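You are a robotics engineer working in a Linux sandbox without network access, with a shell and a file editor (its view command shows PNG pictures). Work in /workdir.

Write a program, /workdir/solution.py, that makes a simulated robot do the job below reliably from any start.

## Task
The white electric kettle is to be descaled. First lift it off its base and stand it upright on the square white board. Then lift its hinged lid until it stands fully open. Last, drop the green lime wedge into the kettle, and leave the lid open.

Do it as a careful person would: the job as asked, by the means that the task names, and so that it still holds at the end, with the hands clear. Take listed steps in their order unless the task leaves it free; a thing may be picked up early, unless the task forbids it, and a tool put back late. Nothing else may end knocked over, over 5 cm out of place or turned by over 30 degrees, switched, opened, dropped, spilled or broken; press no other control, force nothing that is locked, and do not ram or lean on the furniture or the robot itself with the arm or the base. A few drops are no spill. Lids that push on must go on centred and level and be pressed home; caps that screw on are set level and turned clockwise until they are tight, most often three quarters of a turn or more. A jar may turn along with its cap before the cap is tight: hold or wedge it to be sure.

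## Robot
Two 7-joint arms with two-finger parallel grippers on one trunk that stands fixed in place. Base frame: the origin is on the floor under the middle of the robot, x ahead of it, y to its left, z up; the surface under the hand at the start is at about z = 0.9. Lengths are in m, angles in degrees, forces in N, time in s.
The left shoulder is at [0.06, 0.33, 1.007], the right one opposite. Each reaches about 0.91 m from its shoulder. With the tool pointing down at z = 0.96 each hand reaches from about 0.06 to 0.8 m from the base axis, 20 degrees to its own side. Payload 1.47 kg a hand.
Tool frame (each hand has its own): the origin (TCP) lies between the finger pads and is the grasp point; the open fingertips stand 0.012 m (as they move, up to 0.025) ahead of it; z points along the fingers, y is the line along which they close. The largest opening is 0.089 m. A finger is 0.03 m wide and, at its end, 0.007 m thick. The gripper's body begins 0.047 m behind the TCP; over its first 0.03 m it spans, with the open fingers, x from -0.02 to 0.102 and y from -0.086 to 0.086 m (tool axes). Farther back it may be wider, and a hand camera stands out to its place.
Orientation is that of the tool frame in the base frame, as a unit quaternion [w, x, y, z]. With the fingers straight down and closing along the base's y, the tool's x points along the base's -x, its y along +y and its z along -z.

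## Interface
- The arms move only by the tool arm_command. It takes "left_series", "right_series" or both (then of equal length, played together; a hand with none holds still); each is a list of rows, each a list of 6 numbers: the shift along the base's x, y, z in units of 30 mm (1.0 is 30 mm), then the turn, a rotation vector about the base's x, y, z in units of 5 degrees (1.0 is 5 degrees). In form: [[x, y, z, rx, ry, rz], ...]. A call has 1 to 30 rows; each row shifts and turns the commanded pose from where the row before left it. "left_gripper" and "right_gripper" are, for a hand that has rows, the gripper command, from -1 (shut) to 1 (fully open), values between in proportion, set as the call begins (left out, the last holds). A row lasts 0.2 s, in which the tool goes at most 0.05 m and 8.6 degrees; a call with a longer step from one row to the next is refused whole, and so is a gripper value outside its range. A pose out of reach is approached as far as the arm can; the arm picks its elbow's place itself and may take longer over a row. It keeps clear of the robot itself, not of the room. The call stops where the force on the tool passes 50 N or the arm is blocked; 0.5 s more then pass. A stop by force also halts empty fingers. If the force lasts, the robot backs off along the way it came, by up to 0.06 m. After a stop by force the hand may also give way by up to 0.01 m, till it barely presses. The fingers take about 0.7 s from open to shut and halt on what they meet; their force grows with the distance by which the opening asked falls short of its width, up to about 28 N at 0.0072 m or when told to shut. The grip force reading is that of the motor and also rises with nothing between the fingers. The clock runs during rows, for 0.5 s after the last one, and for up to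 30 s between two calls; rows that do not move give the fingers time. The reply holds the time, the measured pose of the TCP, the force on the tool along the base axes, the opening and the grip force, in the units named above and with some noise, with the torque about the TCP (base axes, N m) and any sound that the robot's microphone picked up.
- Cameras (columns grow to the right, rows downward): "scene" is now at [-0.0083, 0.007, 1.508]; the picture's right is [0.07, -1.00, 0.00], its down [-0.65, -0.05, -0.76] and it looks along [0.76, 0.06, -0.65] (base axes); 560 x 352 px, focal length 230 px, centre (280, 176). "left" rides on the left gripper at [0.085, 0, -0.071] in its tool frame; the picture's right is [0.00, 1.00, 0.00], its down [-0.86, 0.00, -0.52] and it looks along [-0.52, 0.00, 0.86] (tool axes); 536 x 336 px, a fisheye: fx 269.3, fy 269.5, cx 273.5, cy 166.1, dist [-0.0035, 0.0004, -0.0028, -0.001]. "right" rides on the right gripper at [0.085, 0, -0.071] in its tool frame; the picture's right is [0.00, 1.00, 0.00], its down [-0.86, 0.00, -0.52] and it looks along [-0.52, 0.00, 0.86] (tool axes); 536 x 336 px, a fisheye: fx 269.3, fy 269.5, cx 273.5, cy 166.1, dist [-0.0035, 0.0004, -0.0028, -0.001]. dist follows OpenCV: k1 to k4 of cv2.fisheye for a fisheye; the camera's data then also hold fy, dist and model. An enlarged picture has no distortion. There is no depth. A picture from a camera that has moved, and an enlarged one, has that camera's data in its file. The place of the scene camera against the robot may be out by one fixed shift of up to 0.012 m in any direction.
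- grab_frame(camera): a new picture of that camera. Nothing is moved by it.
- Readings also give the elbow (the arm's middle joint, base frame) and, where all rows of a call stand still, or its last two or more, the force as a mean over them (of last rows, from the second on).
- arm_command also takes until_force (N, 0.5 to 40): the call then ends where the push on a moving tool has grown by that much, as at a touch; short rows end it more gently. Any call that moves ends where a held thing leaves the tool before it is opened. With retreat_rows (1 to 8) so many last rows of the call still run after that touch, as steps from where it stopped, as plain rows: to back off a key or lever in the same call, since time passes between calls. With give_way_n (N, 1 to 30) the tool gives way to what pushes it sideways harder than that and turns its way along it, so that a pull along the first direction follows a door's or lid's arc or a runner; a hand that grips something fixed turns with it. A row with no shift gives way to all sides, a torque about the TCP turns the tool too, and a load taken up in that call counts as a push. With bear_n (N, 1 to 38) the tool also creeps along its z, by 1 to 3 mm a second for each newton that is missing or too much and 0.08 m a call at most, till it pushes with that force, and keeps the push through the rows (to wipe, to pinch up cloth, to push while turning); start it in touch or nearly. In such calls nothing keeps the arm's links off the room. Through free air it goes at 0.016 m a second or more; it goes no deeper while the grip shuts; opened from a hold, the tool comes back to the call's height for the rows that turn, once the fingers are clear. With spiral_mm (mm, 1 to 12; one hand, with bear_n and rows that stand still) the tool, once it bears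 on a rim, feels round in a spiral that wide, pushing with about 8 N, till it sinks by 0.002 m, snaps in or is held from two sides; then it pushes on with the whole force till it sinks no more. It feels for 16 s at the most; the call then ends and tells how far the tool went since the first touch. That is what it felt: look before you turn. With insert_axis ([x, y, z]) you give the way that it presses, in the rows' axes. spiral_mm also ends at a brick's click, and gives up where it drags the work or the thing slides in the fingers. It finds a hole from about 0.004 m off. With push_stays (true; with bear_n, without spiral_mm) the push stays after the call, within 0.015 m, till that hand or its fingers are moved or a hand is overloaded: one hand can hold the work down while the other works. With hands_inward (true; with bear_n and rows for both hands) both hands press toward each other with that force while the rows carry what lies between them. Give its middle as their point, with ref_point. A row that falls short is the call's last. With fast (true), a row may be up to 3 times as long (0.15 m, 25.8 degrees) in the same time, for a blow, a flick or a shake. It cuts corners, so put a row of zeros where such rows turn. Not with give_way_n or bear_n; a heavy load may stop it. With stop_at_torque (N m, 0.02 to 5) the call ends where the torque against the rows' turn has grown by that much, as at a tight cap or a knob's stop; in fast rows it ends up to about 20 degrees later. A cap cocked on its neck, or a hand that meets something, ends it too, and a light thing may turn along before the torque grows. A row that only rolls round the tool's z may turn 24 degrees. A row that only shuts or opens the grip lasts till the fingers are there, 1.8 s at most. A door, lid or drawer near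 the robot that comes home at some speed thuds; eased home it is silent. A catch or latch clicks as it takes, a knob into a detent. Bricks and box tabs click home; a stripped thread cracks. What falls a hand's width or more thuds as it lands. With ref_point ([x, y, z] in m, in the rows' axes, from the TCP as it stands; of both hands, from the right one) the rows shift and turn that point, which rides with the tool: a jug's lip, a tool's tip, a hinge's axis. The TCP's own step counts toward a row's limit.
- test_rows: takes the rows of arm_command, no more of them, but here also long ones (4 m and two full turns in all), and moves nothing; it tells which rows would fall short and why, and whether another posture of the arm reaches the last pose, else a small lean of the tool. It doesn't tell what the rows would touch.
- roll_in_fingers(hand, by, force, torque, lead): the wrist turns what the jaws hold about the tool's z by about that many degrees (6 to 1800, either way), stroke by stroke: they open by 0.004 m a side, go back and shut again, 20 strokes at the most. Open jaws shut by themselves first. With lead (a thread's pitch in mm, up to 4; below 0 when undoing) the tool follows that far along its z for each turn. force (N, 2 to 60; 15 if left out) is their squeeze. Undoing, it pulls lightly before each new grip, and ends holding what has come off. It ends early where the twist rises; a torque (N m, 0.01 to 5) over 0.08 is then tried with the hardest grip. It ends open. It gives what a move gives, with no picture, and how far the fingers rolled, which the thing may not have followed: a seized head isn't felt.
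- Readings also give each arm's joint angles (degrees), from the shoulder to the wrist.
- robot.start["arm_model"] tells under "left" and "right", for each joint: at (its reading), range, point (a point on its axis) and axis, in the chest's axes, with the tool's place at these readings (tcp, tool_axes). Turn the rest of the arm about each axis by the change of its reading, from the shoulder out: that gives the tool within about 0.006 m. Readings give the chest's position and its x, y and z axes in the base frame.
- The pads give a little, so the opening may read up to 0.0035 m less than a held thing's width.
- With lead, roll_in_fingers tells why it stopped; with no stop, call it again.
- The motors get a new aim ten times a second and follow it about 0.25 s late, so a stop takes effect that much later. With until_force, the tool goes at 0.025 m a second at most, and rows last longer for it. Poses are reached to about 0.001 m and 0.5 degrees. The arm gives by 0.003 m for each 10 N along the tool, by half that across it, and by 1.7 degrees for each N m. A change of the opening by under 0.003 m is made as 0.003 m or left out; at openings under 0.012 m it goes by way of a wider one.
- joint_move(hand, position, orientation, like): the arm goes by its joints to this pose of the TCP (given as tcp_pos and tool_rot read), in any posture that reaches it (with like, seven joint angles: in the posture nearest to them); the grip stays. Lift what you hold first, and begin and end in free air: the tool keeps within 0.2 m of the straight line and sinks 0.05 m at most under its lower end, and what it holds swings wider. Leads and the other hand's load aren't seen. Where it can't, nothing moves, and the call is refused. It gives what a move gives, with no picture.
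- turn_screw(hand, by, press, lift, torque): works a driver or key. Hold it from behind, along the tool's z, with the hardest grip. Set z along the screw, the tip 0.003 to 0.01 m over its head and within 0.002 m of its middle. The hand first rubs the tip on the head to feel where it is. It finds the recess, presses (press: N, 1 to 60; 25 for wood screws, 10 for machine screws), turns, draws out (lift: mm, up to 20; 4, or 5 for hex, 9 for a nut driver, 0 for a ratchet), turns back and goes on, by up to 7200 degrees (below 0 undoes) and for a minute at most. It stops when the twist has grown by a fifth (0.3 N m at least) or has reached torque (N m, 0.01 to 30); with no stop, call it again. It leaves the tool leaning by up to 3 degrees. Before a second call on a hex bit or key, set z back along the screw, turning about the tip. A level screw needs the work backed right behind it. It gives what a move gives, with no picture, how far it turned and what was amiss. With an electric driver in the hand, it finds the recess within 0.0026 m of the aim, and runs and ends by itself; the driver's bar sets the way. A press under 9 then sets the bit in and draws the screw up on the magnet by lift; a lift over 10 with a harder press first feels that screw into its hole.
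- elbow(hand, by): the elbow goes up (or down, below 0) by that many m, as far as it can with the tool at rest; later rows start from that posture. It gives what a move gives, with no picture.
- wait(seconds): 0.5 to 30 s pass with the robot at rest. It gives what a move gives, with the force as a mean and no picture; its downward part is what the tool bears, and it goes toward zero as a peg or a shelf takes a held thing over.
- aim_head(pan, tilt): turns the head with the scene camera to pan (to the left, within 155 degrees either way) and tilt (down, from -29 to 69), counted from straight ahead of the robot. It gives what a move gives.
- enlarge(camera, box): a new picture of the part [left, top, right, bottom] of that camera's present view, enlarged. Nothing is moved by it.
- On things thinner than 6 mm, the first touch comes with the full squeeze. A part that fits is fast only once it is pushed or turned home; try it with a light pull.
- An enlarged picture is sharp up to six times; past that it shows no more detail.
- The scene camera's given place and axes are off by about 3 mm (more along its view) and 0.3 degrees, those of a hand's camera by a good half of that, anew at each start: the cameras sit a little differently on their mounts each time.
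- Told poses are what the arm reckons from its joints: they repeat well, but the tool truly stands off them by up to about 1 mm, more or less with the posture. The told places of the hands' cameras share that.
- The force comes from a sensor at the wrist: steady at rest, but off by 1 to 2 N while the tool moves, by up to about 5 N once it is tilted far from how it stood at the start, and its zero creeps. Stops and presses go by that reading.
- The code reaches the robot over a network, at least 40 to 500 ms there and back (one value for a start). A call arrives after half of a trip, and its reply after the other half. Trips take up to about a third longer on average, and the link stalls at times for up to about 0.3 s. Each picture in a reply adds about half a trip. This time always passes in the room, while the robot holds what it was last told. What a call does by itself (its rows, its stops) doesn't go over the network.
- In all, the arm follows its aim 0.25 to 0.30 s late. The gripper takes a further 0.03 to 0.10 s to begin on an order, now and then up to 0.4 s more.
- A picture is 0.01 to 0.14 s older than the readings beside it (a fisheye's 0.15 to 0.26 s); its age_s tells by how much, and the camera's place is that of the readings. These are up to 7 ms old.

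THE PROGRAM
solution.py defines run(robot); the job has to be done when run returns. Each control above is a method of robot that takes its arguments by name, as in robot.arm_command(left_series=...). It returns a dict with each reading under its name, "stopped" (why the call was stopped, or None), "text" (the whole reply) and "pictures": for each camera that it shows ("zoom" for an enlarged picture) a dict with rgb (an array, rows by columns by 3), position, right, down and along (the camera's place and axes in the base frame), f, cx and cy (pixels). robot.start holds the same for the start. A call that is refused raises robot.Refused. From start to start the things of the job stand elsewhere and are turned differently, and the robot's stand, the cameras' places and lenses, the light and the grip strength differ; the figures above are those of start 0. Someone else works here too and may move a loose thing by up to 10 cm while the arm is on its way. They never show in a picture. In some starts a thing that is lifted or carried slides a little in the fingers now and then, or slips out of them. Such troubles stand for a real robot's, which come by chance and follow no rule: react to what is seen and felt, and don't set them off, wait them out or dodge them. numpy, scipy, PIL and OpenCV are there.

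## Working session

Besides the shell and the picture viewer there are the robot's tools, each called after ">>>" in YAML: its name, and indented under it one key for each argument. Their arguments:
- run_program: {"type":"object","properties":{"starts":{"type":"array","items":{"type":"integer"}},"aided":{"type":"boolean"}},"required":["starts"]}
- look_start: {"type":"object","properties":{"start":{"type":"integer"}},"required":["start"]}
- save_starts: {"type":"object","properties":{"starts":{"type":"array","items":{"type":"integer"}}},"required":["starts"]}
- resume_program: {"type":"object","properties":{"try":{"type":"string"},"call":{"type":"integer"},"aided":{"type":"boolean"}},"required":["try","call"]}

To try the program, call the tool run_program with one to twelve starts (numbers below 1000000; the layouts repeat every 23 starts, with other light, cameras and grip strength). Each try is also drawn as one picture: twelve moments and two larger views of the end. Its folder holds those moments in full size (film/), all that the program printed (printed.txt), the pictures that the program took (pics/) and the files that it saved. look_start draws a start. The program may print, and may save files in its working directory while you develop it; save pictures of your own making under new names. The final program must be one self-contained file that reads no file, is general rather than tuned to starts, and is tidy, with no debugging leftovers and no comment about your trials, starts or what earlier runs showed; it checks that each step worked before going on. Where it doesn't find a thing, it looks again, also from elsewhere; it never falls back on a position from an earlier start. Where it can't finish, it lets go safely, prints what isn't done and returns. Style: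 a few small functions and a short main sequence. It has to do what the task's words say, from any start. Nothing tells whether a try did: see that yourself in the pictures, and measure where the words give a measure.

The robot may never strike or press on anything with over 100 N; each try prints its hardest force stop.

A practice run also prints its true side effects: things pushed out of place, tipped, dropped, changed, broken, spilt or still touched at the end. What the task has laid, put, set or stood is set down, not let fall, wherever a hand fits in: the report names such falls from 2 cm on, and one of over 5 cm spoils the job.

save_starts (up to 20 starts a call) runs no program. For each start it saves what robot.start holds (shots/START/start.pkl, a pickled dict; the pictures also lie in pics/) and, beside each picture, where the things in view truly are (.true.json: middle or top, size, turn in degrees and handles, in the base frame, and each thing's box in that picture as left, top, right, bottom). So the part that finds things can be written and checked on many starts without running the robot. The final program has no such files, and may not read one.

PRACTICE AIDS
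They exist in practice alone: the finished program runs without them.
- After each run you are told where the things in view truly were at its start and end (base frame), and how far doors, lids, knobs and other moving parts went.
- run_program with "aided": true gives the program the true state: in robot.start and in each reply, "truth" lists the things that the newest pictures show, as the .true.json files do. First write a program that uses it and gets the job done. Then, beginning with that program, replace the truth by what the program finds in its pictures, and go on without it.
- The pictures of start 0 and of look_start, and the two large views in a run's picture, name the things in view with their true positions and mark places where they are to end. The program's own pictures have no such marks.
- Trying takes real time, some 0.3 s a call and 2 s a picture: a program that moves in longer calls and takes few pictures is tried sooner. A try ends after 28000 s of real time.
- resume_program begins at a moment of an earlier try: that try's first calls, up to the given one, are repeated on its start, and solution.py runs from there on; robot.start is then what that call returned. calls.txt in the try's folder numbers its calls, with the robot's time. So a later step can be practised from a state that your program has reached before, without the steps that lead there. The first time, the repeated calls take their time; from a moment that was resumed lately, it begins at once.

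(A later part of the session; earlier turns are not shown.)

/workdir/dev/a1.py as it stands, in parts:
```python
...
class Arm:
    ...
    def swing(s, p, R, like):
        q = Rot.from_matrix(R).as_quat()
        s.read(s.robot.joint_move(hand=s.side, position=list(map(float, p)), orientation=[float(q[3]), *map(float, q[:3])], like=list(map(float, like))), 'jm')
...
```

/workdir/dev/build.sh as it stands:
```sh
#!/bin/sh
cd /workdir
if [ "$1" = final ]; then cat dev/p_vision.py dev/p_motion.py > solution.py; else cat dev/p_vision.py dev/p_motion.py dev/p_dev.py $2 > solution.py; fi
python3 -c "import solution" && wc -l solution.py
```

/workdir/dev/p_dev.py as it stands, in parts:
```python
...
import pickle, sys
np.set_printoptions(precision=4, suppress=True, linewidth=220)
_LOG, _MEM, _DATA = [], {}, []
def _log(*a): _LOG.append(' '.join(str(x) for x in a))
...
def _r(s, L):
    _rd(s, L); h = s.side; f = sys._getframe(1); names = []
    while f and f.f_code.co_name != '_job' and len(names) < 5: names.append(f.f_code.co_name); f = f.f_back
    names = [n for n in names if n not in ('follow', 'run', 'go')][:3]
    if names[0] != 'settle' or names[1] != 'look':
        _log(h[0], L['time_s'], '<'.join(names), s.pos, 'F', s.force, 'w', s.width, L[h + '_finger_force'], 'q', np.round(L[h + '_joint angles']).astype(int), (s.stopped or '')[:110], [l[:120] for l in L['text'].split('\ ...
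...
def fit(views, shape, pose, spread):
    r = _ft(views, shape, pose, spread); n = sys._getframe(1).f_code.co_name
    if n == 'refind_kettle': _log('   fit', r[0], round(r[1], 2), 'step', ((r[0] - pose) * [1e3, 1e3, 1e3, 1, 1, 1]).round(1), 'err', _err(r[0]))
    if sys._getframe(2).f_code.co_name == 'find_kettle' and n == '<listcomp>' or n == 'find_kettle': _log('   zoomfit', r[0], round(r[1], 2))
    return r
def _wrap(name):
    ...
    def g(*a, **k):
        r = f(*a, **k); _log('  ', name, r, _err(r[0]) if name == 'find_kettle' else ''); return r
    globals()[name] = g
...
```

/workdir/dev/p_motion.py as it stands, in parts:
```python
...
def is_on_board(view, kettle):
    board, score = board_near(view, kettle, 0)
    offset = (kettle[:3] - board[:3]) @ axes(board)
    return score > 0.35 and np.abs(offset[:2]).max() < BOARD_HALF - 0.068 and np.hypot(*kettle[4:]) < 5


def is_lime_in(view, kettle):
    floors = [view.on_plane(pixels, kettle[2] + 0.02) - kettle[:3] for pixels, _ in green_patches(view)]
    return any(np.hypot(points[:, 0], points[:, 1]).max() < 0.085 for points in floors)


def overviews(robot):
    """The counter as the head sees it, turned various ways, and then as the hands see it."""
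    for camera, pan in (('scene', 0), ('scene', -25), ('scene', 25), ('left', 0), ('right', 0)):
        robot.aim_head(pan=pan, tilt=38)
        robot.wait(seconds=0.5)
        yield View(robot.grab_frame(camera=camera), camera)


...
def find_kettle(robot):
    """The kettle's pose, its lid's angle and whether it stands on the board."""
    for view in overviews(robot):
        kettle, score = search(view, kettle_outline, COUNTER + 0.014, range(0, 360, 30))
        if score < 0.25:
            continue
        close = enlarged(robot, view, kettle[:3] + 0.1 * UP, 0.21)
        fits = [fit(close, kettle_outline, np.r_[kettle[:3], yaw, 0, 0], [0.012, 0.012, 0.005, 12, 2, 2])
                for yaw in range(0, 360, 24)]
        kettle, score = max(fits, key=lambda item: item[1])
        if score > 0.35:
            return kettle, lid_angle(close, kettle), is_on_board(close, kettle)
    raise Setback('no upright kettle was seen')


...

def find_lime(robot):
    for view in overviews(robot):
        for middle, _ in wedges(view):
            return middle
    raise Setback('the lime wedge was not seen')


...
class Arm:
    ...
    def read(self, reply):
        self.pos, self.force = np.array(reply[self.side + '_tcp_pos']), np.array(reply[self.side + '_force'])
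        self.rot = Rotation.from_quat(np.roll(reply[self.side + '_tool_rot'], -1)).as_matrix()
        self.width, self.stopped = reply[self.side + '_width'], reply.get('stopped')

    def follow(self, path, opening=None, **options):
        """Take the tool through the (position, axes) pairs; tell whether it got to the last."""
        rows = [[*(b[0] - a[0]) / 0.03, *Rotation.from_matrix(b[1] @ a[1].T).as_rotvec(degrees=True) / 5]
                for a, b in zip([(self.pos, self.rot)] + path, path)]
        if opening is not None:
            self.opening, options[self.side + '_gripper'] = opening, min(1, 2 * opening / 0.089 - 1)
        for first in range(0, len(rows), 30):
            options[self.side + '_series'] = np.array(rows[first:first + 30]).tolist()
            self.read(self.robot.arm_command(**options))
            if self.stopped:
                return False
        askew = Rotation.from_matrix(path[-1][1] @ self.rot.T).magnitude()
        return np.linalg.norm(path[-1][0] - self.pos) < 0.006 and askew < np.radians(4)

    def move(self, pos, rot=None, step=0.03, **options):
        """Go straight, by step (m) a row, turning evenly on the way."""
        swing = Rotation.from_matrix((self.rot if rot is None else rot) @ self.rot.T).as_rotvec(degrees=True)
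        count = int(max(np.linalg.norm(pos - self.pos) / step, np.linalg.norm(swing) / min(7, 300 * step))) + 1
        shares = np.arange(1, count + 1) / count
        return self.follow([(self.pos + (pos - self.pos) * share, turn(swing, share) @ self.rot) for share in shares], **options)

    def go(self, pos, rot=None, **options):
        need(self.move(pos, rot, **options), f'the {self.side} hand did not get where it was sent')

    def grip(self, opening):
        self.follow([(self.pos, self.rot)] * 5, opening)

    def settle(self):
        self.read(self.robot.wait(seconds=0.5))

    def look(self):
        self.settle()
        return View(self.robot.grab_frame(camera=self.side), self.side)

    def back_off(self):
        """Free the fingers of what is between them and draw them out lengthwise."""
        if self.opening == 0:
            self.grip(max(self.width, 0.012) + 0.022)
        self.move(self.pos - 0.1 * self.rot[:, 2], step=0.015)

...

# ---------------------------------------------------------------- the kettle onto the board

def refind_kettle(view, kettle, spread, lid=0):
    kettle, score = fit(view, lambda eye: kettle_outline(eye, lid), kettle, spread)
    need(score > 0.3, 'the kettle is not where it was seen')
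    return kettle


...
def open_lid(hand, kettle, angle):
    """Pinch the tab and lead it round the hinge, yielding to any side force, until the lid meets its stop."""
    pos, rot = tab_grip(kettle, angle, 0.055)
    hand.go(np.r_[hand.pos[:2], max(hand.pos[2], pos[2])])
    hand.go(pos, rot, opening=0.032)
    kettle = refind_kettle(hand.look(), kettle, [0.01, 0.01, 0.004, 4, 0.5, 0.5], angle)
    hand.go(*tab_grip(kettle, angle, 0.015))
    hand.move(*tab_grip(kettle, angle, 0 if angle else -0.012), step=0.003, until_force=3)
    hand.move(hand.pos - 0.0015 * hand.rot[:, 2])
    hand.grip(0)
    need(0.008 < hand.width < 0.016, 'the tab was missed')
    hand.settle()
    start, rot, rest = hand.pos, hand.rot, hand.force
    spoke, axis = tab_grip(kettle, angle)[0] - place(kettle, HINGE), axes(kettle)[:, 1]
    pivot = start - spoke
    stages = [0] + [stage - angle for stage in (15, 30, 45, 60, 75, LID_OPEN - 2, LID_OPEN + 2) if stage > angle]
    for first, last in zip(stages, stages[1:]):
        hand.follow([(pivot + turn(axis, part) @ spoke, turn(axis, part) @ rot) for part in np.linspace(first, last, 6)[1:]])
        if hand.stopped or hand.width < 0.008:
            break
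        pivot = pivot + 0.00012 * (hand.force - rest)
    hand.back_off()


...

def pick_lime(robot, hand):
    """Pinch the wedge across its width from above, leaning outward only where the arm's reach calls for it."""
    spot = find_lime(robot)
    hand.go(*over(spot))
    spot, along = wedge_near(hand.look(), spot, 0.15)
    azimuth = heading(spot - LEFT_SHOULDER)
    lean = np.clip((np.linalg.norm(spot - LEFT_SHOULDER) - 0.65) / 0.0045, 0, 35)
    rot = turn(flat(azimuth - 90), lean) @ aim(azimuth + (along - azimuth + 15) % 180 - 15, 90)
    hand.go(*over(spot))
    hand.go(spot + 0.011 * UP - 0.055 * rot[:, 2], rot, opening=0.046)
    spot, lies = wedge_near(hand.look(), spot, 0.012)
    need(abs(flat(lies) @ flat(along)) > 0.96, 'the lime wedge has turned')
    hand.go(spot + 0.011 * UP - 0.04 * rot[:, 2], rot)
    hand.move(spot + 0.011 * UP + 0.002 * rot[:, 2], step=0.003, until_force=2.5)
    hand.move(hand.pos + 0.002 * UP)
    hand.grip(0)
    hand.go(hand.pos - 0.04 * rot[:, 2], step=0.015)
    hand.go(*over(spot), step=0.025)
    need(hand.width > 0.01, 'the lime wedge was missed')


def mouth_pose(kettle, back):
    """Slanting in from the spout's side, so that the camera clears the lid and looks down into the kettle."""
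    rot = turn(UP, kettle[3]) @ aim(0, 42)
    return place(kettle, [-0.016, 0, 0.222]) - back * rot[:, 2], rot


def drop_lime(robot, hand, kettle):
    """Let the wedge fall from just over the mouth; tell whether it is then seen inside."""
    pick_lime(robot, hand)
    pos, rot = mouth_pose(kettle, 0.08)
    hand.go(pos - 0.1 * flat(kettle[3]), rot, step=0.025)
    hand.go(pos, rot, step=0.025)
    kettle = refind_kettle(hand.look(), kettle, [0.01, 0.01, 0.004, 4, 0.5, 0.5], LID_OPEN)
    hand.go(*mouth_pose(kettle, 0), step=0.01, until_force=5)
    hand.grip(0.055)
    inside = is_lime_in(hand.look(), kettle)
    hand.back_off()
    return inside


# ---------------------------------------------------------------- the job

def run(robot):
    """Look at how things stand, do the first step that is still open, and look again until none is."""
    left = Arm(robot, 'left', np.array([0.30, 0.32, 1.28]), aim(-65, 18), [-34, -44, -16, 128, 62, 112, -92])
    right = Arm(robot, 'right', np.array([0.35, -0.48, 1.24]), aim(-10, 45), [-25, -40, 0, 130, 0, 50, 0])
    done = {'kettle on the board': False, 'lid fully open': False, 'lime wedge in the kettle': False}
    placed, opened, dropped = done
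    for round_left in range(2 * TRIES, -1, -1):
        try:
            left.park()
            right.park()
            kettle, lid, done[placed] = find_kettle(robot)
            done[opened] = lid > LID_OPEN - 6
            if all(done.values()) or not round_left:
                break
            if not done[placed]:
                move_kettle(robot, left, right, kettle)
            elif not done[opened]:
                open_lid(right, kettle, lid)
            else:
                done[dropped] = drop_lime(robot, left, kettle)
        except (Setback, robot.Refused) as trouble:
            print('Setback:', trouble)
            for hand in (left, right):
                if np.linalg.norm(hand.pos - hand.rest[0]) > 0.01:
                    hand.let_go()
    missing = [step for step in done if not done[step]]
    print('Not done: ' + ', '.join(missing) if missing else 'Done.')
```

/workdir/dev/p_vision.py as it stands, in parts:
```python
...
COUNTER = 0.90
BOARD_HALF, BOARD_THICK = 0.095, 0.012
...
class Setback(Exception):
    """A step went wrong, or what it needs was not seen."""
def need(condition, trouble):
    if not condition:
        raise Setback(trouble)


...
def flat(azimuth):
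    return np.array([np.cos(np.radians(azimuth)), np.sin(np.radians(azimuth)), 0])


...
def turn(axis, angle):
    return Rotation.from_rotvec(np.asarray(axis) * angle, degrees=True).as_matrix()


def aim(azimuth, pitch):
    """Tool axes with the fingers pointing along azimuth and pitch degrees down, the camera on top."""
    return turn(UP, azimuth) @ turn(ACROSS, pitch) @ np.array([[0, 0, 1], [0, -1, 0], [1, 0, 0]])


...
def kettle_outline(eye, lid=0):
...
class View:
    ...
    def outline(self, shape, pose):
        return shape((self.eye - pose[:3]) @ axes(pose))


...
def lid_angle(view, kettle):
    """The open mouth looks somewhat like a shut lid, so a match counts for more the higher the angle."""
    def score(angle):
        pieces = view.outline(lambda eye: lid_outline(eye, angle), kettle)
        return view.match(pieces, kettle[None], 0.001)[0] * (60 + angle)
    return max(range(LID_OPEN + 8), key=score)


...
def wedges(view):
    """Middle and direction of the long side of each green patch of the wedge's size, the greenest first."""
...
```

```bash
cd /workdir; python3 - <<'E'
s=open('dev/p_motion.py').read()
def rep(a,b):
    global s
    assert s.count(a)==1,a
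    s=s.replace(a,b)
rep("        kettle, score = max(fits, key=lambda item: item[1])\n","        kettle, score = max(fits, key=lambda item: item[1] * len(close.outline(kettle_outline, item[0])) ** 0.5)\n")
rep('''def find_lime(robot):
    for view in overviews(robot):
        for middle, _ in wedges(view):
            return middle
    raise Setback('the lime wedge was not seen')
''','''def find_lime(robot):
    """Where the wedge lies on the counter, or None."""
    return next((middle for view in overviews(robot) for middle, _ in wedges(view)), None)
''')
rep('''        askew = Rotation.from_matrix(path[-1][1] @ self.rot.T).magnitude()
        return np.linalg.norm(path[-1][0] - self.pos) < 0.006 and askew < np.radians(4)
''','''        return self.is_at(*path[-1])
''')
rep('''    def follow(self, path''','''    def is_at(self, pos, rot):
        return np.linalg.norm(pos - self.pos) < 0.006 and Rotation.from_matrix(rot @ self.rot.T).magnitude() < np.radians(4)

    def follow(self, path''')
rep('''        swing = Rotation.from_matrix((self.rot if rot is None else rot) @ self.rot.T).as_rotvec(degrees=True)
        count = int(max(np.linalg.norm(pos - self.pos) / step, np.linalg.norm(swing) / min(7, 300 * step))) + 1
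        shares = np.arange(1, count + 1) / count
        return self.follow([(self.pos + (pos - self.pos) * share, turn(swing, share) @ self.rot) for share in shares], **options)
''','''        shift, twist = pos - self.pos, Rotation.from_matrix((self.rot if rot is None else rot) @ self.rot.T).as_rotvec(degrees=True)
        count = int(max(np.linalg.norm(shift) / step, np.linalg.norm(twist) / min(7, 300 * step))) + 1
        shares = np.arange(1, count + 1) / count
        return self.follow([(self.pos + shift * share, turn(twist, share) @ self.rot) for share in shares], **options)
''')
i=s.index("    def back_off(self):"); j=s.index("# ---------------------------------------------------------------- the kettle onto")
s=s[:i]+'''    def swing(self, pos, rot, posture):
        """Go by the joints into the posture nearest the given one; only for open air."""
        quaternion = np.roll(Rotation.from_matrix(rot).as_quat(), 1).tolist()
        try:
            self.read(self.robot.joint_move(hand=self.side, position=pos.tolist(), orientation=quaternion, like=posture))
        except self.robot.Refused:
            self.go(pos, rot)

    def back_off(self, slack=0.022):
        """Free the fingers of what is between them and draw them out lengthwise."""
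        if self.opening == 0:
            self.grip(self.width + slack)
        self.move(self.pos - 0.1 * self.rot[:, 2], step=0.015)

    def let_go(self):
        """Set down whatever is held, and back off."""
        self.settle()
        if self.opening == 0 and self.width > 0.008:
            self.move(np.r_[self.pos[:2], COUNTER], step=0.005, until_force=6)
        if not self.is_at(*self.rest[:2]):
            self.back_off()

    def park(self):
        if self.pos[2] < 1.05:
            self.move(np.r_[self.pos[:2], 1.05])
        if not self.is_at(*self.rest[:2]):
            self.move(self.rest[0], step=0.04, opening=self.opening)
            self.swing(*self.rest)
            self.grip(0.089)


'''+s[j:]
s=s.replace("self.move(self.rest[0], step=0.04, opening=self.opening)","self.move(self.rest[0], step=0.04)")
rep('''def refind_kettle(view, kettle, spread, lid=0):
    kettle, score = fit(view, lambda eye: kettle_outline(eye, lid), kettle, spread)
    need(score > 0.3, 'the kettle is not where it was seen')''','''def refind_kettle(view, kettle, spread, shape=kettle_outline, least=0.3):
    kettle, score = fit(view, shape, kettle, spread)
    need(score > least, 'the kettle is not where it was seen')''')
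rep("[0.01, 0.01, 0.004, 4, 0.5, 0.5], angle)","[0.01, 0.01, 0.003, 4, 0.5, 0.5], lambda eye: kettle_outline(eye, angle))")
rep('''        pivot = pivot + 0.00012 * (hand.force - rest)
    hand.back_off()''','''        pivot = pivot + 0.00012 * (hand.force - rest)
    hand.back_off(0.008)''')
rep("0 if angle else -0.012","0 if angle > 3 else -0.012")
rep('''def pick_lime(robot, hand):
    """Pinch the wedge across its width from above, leaning outward only where the arm's reach calls for it."""
    spot = find_lime(robot)
''','''def pick_lime(hand, spot):
    """Pinch the wedge across its width from above, leaning outward only where the arm's reach calls for it."""
''')
i=s.index("def drop_lime"); j=s.index("# ---------------------------------------------------------------- the job")
s=s[:i]+'''def drop_lime(robot, hand, kettle):
    """Let the wedge, if it is on the counter, fall from just over the mouth; tell whether it is then seen inside."""
    spot = find_lime(robot)
    hand.swing(np.array([0.46, 0.33, 1.14]), aim(0, 60), [0, -38, 0, 136, 0, 52, 0])
    if spot is not None:
        pick_lime(hand, spot)
    pos, rot = mouth_pose(kettle, 0.08)
    source, beside = (hand.pos, hand.rot), (pos - 0.1 * flat(kettle[3]), rot)
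    try:
        hand.go(*beside, step=0.025)
        hand.go(pos, rot, step=0.025)
        kettle = refind_kettle(hand.look(), kettle, [0.01, 0.01, 0.002, 4, 0.3, 0.3], mouth_outline, 0.2)
        hand.go(*mouth_pose(kettle, 0), step=0.01, until_force=5)
    except Setback:
        hand.move(*beside)
        hand.move(*source)
        raise
    hand.grip(0.055)
    inside = is_lime_in(hand.look(), kettle)
    hand.back_off()
    return inside


'''+s[j:]
rep('''            for hand in (left, right):
                if np.linalg.norm(hand.pos - hand.rest[0]) > 0.01:
                    hand.let_go()
''','''            left.let_go()
            right.let_go()
''')
rep('''            return kettle, lid_angle(close, kettle), is_on_board(close, kettle)
''','''            placed, lid = is_on_board(close, kettle), lid_angle(close, kettle)
            return np.r_[kettle[:2], COUNTER + BOARD_THICK, kettle[3], 0, 0] if placed else kettle, lid, placed
''')
open('dev/p_motion.py','w').write(s)
s=open('dev/p_dev.py').read()
rep("_log('   zoomfit', r[0], round(r[1], 2))","_ZF.append((round(r[1], 2), round(r[0][3] % 360)))")
rep("_LOG, _MEM, _DATA = [], {}, []","_LOG, _MEM, _DATA, _ZF = [], {}, [], []")
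rep("if name == 'find_kettle' else ''); return r","if name == 'find_kettle' else '', sorted(_ZF)[::-1][:7] or ''); _ZF.clear(); return r")
rep("np.set_printoptions(precision=4, suppress=True, linewidth=220)","np.set_printoptions(precision=4, suppress=True, linewidth=220, legacy='1.25')")
rep("('follow', 'run', 'go')","('follow', 'run', 'go', '<module>', '_run_code')")
rep("names[0] != 'settle' or names[1] != 'look'","names[:2] != ['settle', 'look']")
open('dev/p_dev.py','w').write(s)
E
dev/build.sh dev
```

```text
637 solution.py
```

>>> run_program:
  starts: [7,20,19]
  aided: true

```text
start 7: the program ran to its end; ended at 521 s after 332 calls; force stops 0; side effects: none; picture: runs/010_start7/film.png
truly, at the start (base frame, m): electric kettle middle [0.804, -0.318, 1.017], turned -117.0 degrees; pineapple board middle [0.43, -0.03, 0.906], turned -90.0 degrees; kettle lid middle [0.815, -0.299, 1.116], turned to -0.0 degrees (shut 0.0, open 85.0); lime wedge middle [0.688, 0.155, 0.911], turned 26.0 degrees; urn spigot middle [0.585, 0.006, 1.08], turned to 0.0 degrees (shut 0.0, open 60.0); urn lid middle [0.715, -0.095, 1.285], turned -128.0 degrees
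truly, at the end (base frame, m): electric kettle middle [0.427, -0.053, 1.011], turned -81.0 degrees; pineapple board middle [0.43, -0.03, 0.906], turned -90.0 degrees; kettle lid middle [0.43, -0.07, 1.16], turned to 85.0 degrees (shut 0.0, open 85.0); blender lid middle [0.753, -0.496, 1.267], turned -98.0 degrees; blender dial middle [0.671, -0.457, 0.974], turned to 0.0 degrees (shut 0.0, open 90.0); blender jar middle [0.749, -0.52, 1.139], turned -98.0 degrees; blender rotor middle [0.753, -0.496, 1.052], turned to 0.0 degrees (shut 0.0, open 360.0)
truly, parts that move: kettle lid turns from 0 (shut) to 85 (open) degrees: -0 at the start, -0 to 85 on the way, 85 at the end; urn spigot turns from 0 (shut) to 60 (open) degrees: 0 at the start, 0 to 0 on the way, 0 at the end; blender dial turns from 0 (shut) to 90 (open) degrees: 0 at the start, 0 to 0 on the way, 0 at the end; blender rotor turns from 0 (shut) to 360 (open) degrees: 0 at the start, 0 to 0 on the way, 0 at the end; kettle switch turns from 0 (shut) to 14 (open) degrees: 0 at the start, 0 to 0 on the way, 0 at the end; urn switch turns from -12 (shut) to 12 (open) degrees: -12 at the start, -12 to -12 on the way, -12 at the end
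Not done: lime wedge in the kettle

start 20: the program ran to its end; ended at 444 s after 286 calls; force stops 0; side effects: none; picture: runs/010_start20/film.png
truly, at the start (base frame, m): electric kettle middle [0.804, -0.318, 1.017], turned -117.0 degrees; pineapple board middle [0.43, -0.03, 0.906], turned -90.0 degrees; kettle lid middle [0.815, -0.299, 1.116], turned to -0.0 degrees (shut 0.0, open 85.0); lime wedge middle [0.731, 0.299, 0.911], turned -65.0 degrees; urn spigot middle [0.585, 0.006, 1.08], turned to 0.0 degrees (shut 0.0, open 60.0); urn lid middle [0.715, -0.095, 1.285], turned -128.0 degrees
truly, at the end (base frame, m): electric kettle middle [0.456, -0.081, 1.011], turned -71.0 degrees; pineapple board middle [0.43, -0.03, 0.906], turned -90.0 degrees; kettle lid middle [0.461, -0.096, 1.16], turned to 84.2 degrees (shut 0.0, open 85.0); blender lid middle [0.753, -0.496, 1.267], turned -98.0 degrees; blender dial middle [0.671, -0.457, 0.974], turned to 0.0 degrees (shut 0.0, open 90.0); blender jar middle [0.749, -0.52, 1.139], turned -98.0 degrees; blender rotor middle [0.753, -0.496, 1.052], turned to 0.0 degrees (shut 0.0, open 360.0)
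truly, parts that move: kettle lid turns from 0 (shut) to 85 (open) degrees: -0 at the start, -0 to 85 on the way, 84.2 at the end; urn spigot turns from 0 (shut) to 60 (open) degrees: 0 at the start, 0 to 0 on the way, 0 at the end; blender dial turns from 0 (shut) to 90 (open) degrees: 0 at the start, 0 to 0 on the way, 0 at the end; blender rotor turns from 0 (shut) to 360 (open) degrees: 0 at the start, 0 to 0 on the way, 0 at the end; kettle switch turns from 0 (shut) to 14 (open) degrees: 0 at the start, 0 to 0 on the way, 0 at the end; urn switch turns from -12 (shut) to 12 (open) degrees: -12 at the start, -12 to -12 on the way, -12 at the end
Setback: the lime wedge is not where it was seen
Setback: the right hand did not get where it was sent
Setback: the right hand did not get where it was sent
Setback: the right hand did not get where it was sent
Setback: the right hand did not get where it was sent
Not done: kettle on the board, lime wedge in the kettle

start 19: the program ran to its end; ended at 515 s after 328 calls; force stops 0; side effects: none; picture: runs/010_start19/film.png
truly, at the start (base frame, m): electric kettle middle [0.804, -0.418, 1.017], turned -117.0 degrees; pineapple board middle [0.43, -0.13, 0.906], turned -90.0 degrees; kettle lid middle [0.815, -0.399, 1.116], turned to -0.0 degrees (shut 0.0, open 85.0); lime wedge middle [0.382, 0.11, 0.911], turned -162.0 degrees; urn spigot middle [0.585, -0.094, 1.08], turned to 0.0 degrees (shut 0.0, open 60.0)
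truly, at the end (base frame, m): electric kettle middle [0.433, -0.16, 1.011], turned -83.0 degrees; pineapple board middle [0.43, -0.13, 0.906], turned -90.0 degrees; kettle lid middle [0.434, -0.176, 1.16], turned to 84.1 degrees (shut 0.0, open 85.0); kettle switch middle [0.442, -0.239, 0.934], turned to 0.0 degrees (shut 0.0, open 14.0); blender lid middle [0.753, -0.596, 1.267], turned -98.0 degrees; blender dial middle [0.671, -0.557, 0.974], turned to 0.0 degrees (shut 0.0, open 90.0); blender jar middle [0.749, -0.62, 1.139], turned -98.0 degrees
truly, parts that move: kettle lid turns from 0 (shut) to 85 (open) degrees: -0 at the start, -0 to 85 on the way, 84.1 at the end; urn spigot turns from 0 (shut) to 60 (open) degrees: 0 at the start, 0 to 0 on the way, 0 at the end; blender dial turns from 0 (shut) to 90 (open) degrees: 0 at the start, 0 to 0 on the way, 0 at the end; blender rotor turns from 0 (shut) to 360 (open) degrees: 0 at the start, 0 to 0 on the way, 0 at the end; kettle switch turns from 0 (shut) to 14 (open) degrees: 0 at the start, 0 to 0 on the way, 0 at the end; urn switch turns from -12 (shut) to 12 (open) degrees: -12 at the start, -12 to -12 on the way, -12 at the end
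Not done: lime wedge in the kettle
```

```bash
cd /workdir; grep -n "pic\|lime_in\|PRINT\|TRUE" runs/010_start20/log.txt | cut -c1-120 | sed -n 1,60p; echo; sed -n '20,60p' runs/010_start20/log.txt | cut -c1-200; grep -n -B1 "is_lime_in" runs/010_start{7,19}/log.txt | head -20 | cut -c1-150
```

```text
9:  pic 0 scene find_kettle
10:  pic 1 zoom find_kettle
13:  pic 2 scene find_board
16:  pic 3 right lift_kettle
19:  pic 4 right lift_kettle
22:  pic 5 right lift_kettle
29:   TRUE electric kettle [0.804, -0.318, 1.017] -> [0.468, -0.308, 1.056] -119.0 1
30:  pic 6 left move_kettle
35:   TRUE electric kettle [0.468, -0.308, 1.056] -> [0.436, -0.062, 1.023] -85.0 0
36:  pic 7 left move_kettle
48:   TRUE electric kettle [0.436, -0.062, 1.023] -> [0.436, -0.062, 1.011] -86.0 0
49:  pic 8 scene find_kettle
50:  pic 9 zoom find_kettle
55:  pic 10 right open_lid
74:   TRUE lid 84.4
75:  pic 11 scene find_kettle
76:  pic 12 zoom find_kettle
79:  pic 13 scene <genexpr>
82:l 134.0 move<pick_lime<drop_lime [0.6669 0.2991 1.0597] F [-0.7  0.4 -0.3] w 0.0888 0.2 q [  1   4   2 108   0  38   
83:  pic 14 left pick_lime
85:l 136.1 move<pick_lime<drop_lime [0.6505 0.3033 1.0594] F [-0.9  0.1 -0.2] w 0.0888 0.0 q [  1   1   2 113   0  36   
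86:l 140.5 move<pick_lime<drop_lime [0.7271 0.3002 0.9658] F [ 0.   0.1 -0.2] w 0.0459 0.1 q [  8  38  -8  66   5  72 11
87:  pic 15 left pick_lime
89:l 142.6 move<pick_lime<drop_lime [0.724  0.2999 0.9516] F [-0.1  0.  -0.2] w 0.0462 0.0 q [  8  37  -8  69   5  70 11
90:l 145.4 move<pick_lime<drop_lime [0.7263 0.3005 0.926 ] F [ 0.3 -0.1  0.6] w 0.0459 0.1 q [  8  38  -8  71   6  66 11
91:l 146.2 move<pick_lime<drop_lime [0.7263 0.3006 0.9282] F [ 0.   0.1 -0.1] w 0.0462 0.2 q [  8  38  -8  71   6  66 11
92:l 148.2 grip<pick_lime<drop_lime [0.7264 0.3007 0.9286] F [0.6 0.  1.9] w 0.0196 27.6 q [  8  38  -8  71   6  66 115]
93:l 149.5 move<pick_lime<drop_lime [0.7235 0.3005 0.9671] F [ 0.   0.  -0.5] w 0.0192 27.8 q [  8  37  -9  67   5  72 1
94:l 153.8 move<pick_lime<drop_lime [0.6477 0.3043 1.0614] F [-0.8  0.1 -0.1] w 0.0189 27.9 q [  2   0   0 113   0  37  
97:   TRUE lime wedge [0.731, 0.299, 0.911] -> [0.432, 0.015, 1.171] 92.0 51
98:  pic 16 left drop_lime
102:   TRUE lime wedge [0.432, 0.015, 1.171] -> [0.437, -0.069, 0.927] 107.0 0
103:  pic 17 left drop_lime
104:   is_lime_in False  
109:  pic 18 scene find_kettle
110:  pic 19 zoom find_kettle
113:  pic 20 scene <genexpr>
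114:  pic 21 scene <genexpr>
115:  pic 22 scene <genexpr>
116:  pic 23 left <genexpr>
117:  pic 24 right <genexpr>
122:  pic 25 left drop_lime
126:  pic 26 left drop_lime
127:   is_lime_in False  
132:  pic 27 scene find_kettle
133:  pic 28 zoom find_kettle
136:  pic 29 scene <genexpr>
137:  pic 30 scene <genexpr>
138:  pic 31 scene <genexpr>
139:  pic 32 left <genexpr>
140:  pic 33 right <genexpr>
145:  pic 34 left drop_lime
149:  pic 35 left drop_lime
150:   is_lime_in False  
155:  pic 36 scene find_kettle
156:  pic 37 zoom find_kettle
159:  pic 38 scene <genexpr>
160:  pic 39 scene <genexpr>
161:  pic 40 scene <genexpr>
162:  pic 41 left <genexpr>

   fit [  0.8185  -0.2972   0.9183 242.0877   1.6182  -0.4021] 0.48 step [ 1.1 -1.6 -2.2 -0.3 -0.2  0.3] err [ 3.  -4.9 -0.4 -0.5  0.1  0.6]
r 33.1 move<lift_kettle<move_kettle [ 0.7242 -0.3724  1.0923] F [-0.3 -0.2  0.4] w 0.0481 0.1 q [-47  13  51 105 -70  32  73]  
  pic 5 right lift_kettle
   fit [  0.8168  -0.296    0.9179 242.405    1.6355  -0.8781] 0.39 step [-1.6  1.1 -0.4  0.3  0.  -0.5] err [ 1.3 -3.8 -0.8 -0.2  0.1  0.1]
r 37.6 move<lift_kettle<move_kettle [ 0.7679 -0.3948  1.0592] F [-3.4 -0.4  2.2] w 0.0481 0.4 q [-40  25  45  96 -79  34  76]  
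r 39.7 grip<lift_kettle<move_kettle [ 0.7682 -0.3942  1.0578] F [-1.8  1.8  0.4] w 0.0229 28.2 q [-40  25  45  96 -80  34  75]  
r 42.5 move<lift_kettle<move_kettle [ 0.7681 -0.3948  1.0986] F [ -0.2   0.6 -11.2] w 0.0229 27.8 q [-40  23  47  93 -73  37  68]  
r 43.4 move<lift_kettle<move_kettle [ 0.7682 -0.395   1.099 ] F [ -0.2   0.1 -10.9] w 0.0229 28.1 q [-40  23  47  93 -73  37  68]  
r 48.6 move<carry<move_kettle [ 0.4277 -0.3795  1.0987] F [  0.2   0.1 -10.8] w 0.0229 28.0 q [-15 -58  13 162 -22  25  36]  
   TRUE electric kettle [0.804, -0.318, 1.017] -> [0.468, -0.308, 1.056] -119.0 1
  pic 6 left move_kettle
   fit [  0.4782  -0.2799   0.9639 241.0413   0.391   -1.1603] 0.5 step [ 1.2  2.3  5.7 -1.   0.4 -1.2] err [-0.9  3.6  6.6  0.5 -0.3  0.2]
   board_near (array([ 0.4308, -0.0337,  0.912 ,  0.5468,  0.    ,  0.    ]), 0.7280378660502289)  
r 52.0 move<carry<move_kettle [ 0.4258 -0.3767  1.0697] F [ -0.2   0.1 -10.8] w 0.0229 27.7 q [-18 -59  16 167 -23  20  39]  
r 55.8 move<carry<move_kettle [ 0.4424 -0.1434  1.0663] F [  0.   -0.3 -10.8] w 0.0229 27.3 q [  3 -44  26 160 -19   9  37]  
   TRUE electric kettle [0.468, -0.308, 1.056] -> [0.436, -0.062, 1.023] -85.0 0
  pic 7 left move_kettle
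   fit [  0.4371  -0.0358   0.9284 -84.7002   0.1417   0.7149] 0.48 step [ 6.3 -2.1 -1.6  0.3  0.1  0.7] err [ 3.3  0.3  4.3  0.8 -0.1  0.8]
   board_near (array([ 0.4337, -0.0329,  0.912 ,  0.7756,  0.    ,  0.    ]), 0.45791708783672247)  
r 59.5 move<move_kettle [ 0.4418 -0.1435  1.055 ] F [ 0.3  0.2 -6.8] w 0.0229 28.4 q [  1 -44  28 162 -19   6  39] stopped in row 7 (right hand): the force on the tool changed by as much as was asked;
r 60.6 settle<move_kettle [ 0.4423 -0.143   1.055 ] F [-0.2 -0.2 -7.1] w 0.0229 27.9 q [  1 -44  28 162 -20   6  39]  
r 61.4 move<move_kettle [ 0.4422 -0.143   1.055 ] F [ 0.3 -0.8 -4.7] w 0.0229 28.2 q [  1 -44  28 162 -20   6  39]  
r 62.4 settle<move_kettle [ 0.4421 -0.1434  1.0549] F [ 0.9 -1.4 -1.4] w 0.0229 27.2 q [  1 -44  28 162 -19   6  39]  
r 66.2 grip<back_off<move_kettle [ 0.4407 -0.1444  1.0525] F [-0.4 -0.3  0.2] w 0.0444 0.0 q [  1 -44  28 162 -20   6  38]  
r 68.2 move<back_off<move_kettle [ 0.3593 -0.1513  1.1058] F [-0.5  0.2  0.5] w 0.0444 0.1 q [ 19 -66  20 163 -14  30  34]  
r 70.7 move<park [ 0.3501 -0.4811  1.2403] F [-0.4 -0.3  0.7] w 0.0444 0.1 q [ 21 -76 -30 138 -25  57 -13]  
r 72.3 swing<park [ 0.3498 -0.4803  1.2398] F [-0.3  0.1  0.3] w 0.0444 0.0 q [-17 -57 -10 133   3  60 -17]  
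r 74.3 grip<park [ 0.3495 -0.4802  1.2399] F [-0.4  0.2  0.2] w 0.0888 0.1 q [-17 -57 -10 133   3  60 -17]  
   TRUE electric kettle [0.436, -0.062, 1.023] -> [0.436, -0.062, 1.011] -86.0 0
  pic 8 scene find_kettle
  pic 9 zoom find_kettle
   board_near (array([ 0.4327, -0.0391,  0.912 ,  0.0236,  0.    ,  0.    ]), 0.5444104756493421)  [(0.64, 274), (0.63, 274), (0.63, 274), (0.63, 274), (0.5, 151), (0.49, 15), (0.49, 15)]
   find_kettle (array([  0.4349,  -0.0475,   0.912 , 273.8939,   0.    ,   0.    ]), 0, True) [  1.  -11.3  -0.1  -0.   -0.2   0.2] 
r 82.8 move<open_lid [ 0.3495 -0.4802  1.2399] F [-0.2  0.   0.3] w 0.0888 0.1 q [-17 -57 -10 133   3  60 -17]  
r 86.7 move<open_lid [ 0.4332 -0.019   1.198 ] F [ 0.2  0.6 -0.5] w 0.0314 0.1 q [ -5  13  56  68 -11 104  44]  
  pic 10 right open_lid
   fit [  0.4392  -0.0379   0.9103 273.1283   0.1618   0.7494] 0.52 step [ 4.3  9.7 -1.7 -0.8  0.2  0.7] err [ 5.3 -1.7 -1.8 -0.8 -0.1  0.9]
r 89.3 move<open_lid [ 0.4346 -0.0105  1.1574] F [ 0.3  0.4 -0.1] w 0.0314 0.0 q [-8  9 55 79 -7 96 43]  
r 91.4 move<open_lid [ 0.4344 -0.0101  1.1434] F [0.  0.2 0.2] w 0.0314 0.3 q [-9  8 54 82 -6 93 42] stopped in row 8 (right hand): the force on the tool changed by as much as was asked; the commanded
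r 92.2 move<open_lid [ 0.4343 -0.01    1.1446] F [ 0.   0.  -0.4] w 0.0314 0.0 q [-9  7 54 83 -6 92 42]  
r 94.2 grip<open_lid [ 0.4343 -0.0097  1.1447] F [0.2 1.1 0.1] w 0.0118 28.0 q [-9  7 54 82 -6 92 42]  
runs/010_start7/log.txt-109-  pic 18 left drop_lime
runs/010_start7/log.txt:110:   is_lime_in False  
--
runs/010_start7/log.txt-132-  pic 27 left drop_lime
runs/010_start7/log.txt:133:   is_lime_in False  
--
runs/010_start7/log.txt-155-  pic 36 left drop_lime
runs/010_start7/log.txt:156:   is_lime_in False  
--
runs/010_start7/log.txt-178-  pic 45 left drop_lime
runs/010_start7/log.txt:179:   is_lime_in False  
--
runs/010_start7/log.txt-201-  pic 54 left drop_lime
runs/010_start7/log.txt:202:   is_lime_in False  
--
runs/010_start7/log.txt-224-  pic 63 left drop_lime
runs/010_start7/log.txt:225:   is_lime_in False  
--
runs/010_start7/log.txt-247-  pic 72 left drop_lime
runs/010_start7/log.txt:248:   is_lime_in False  
```

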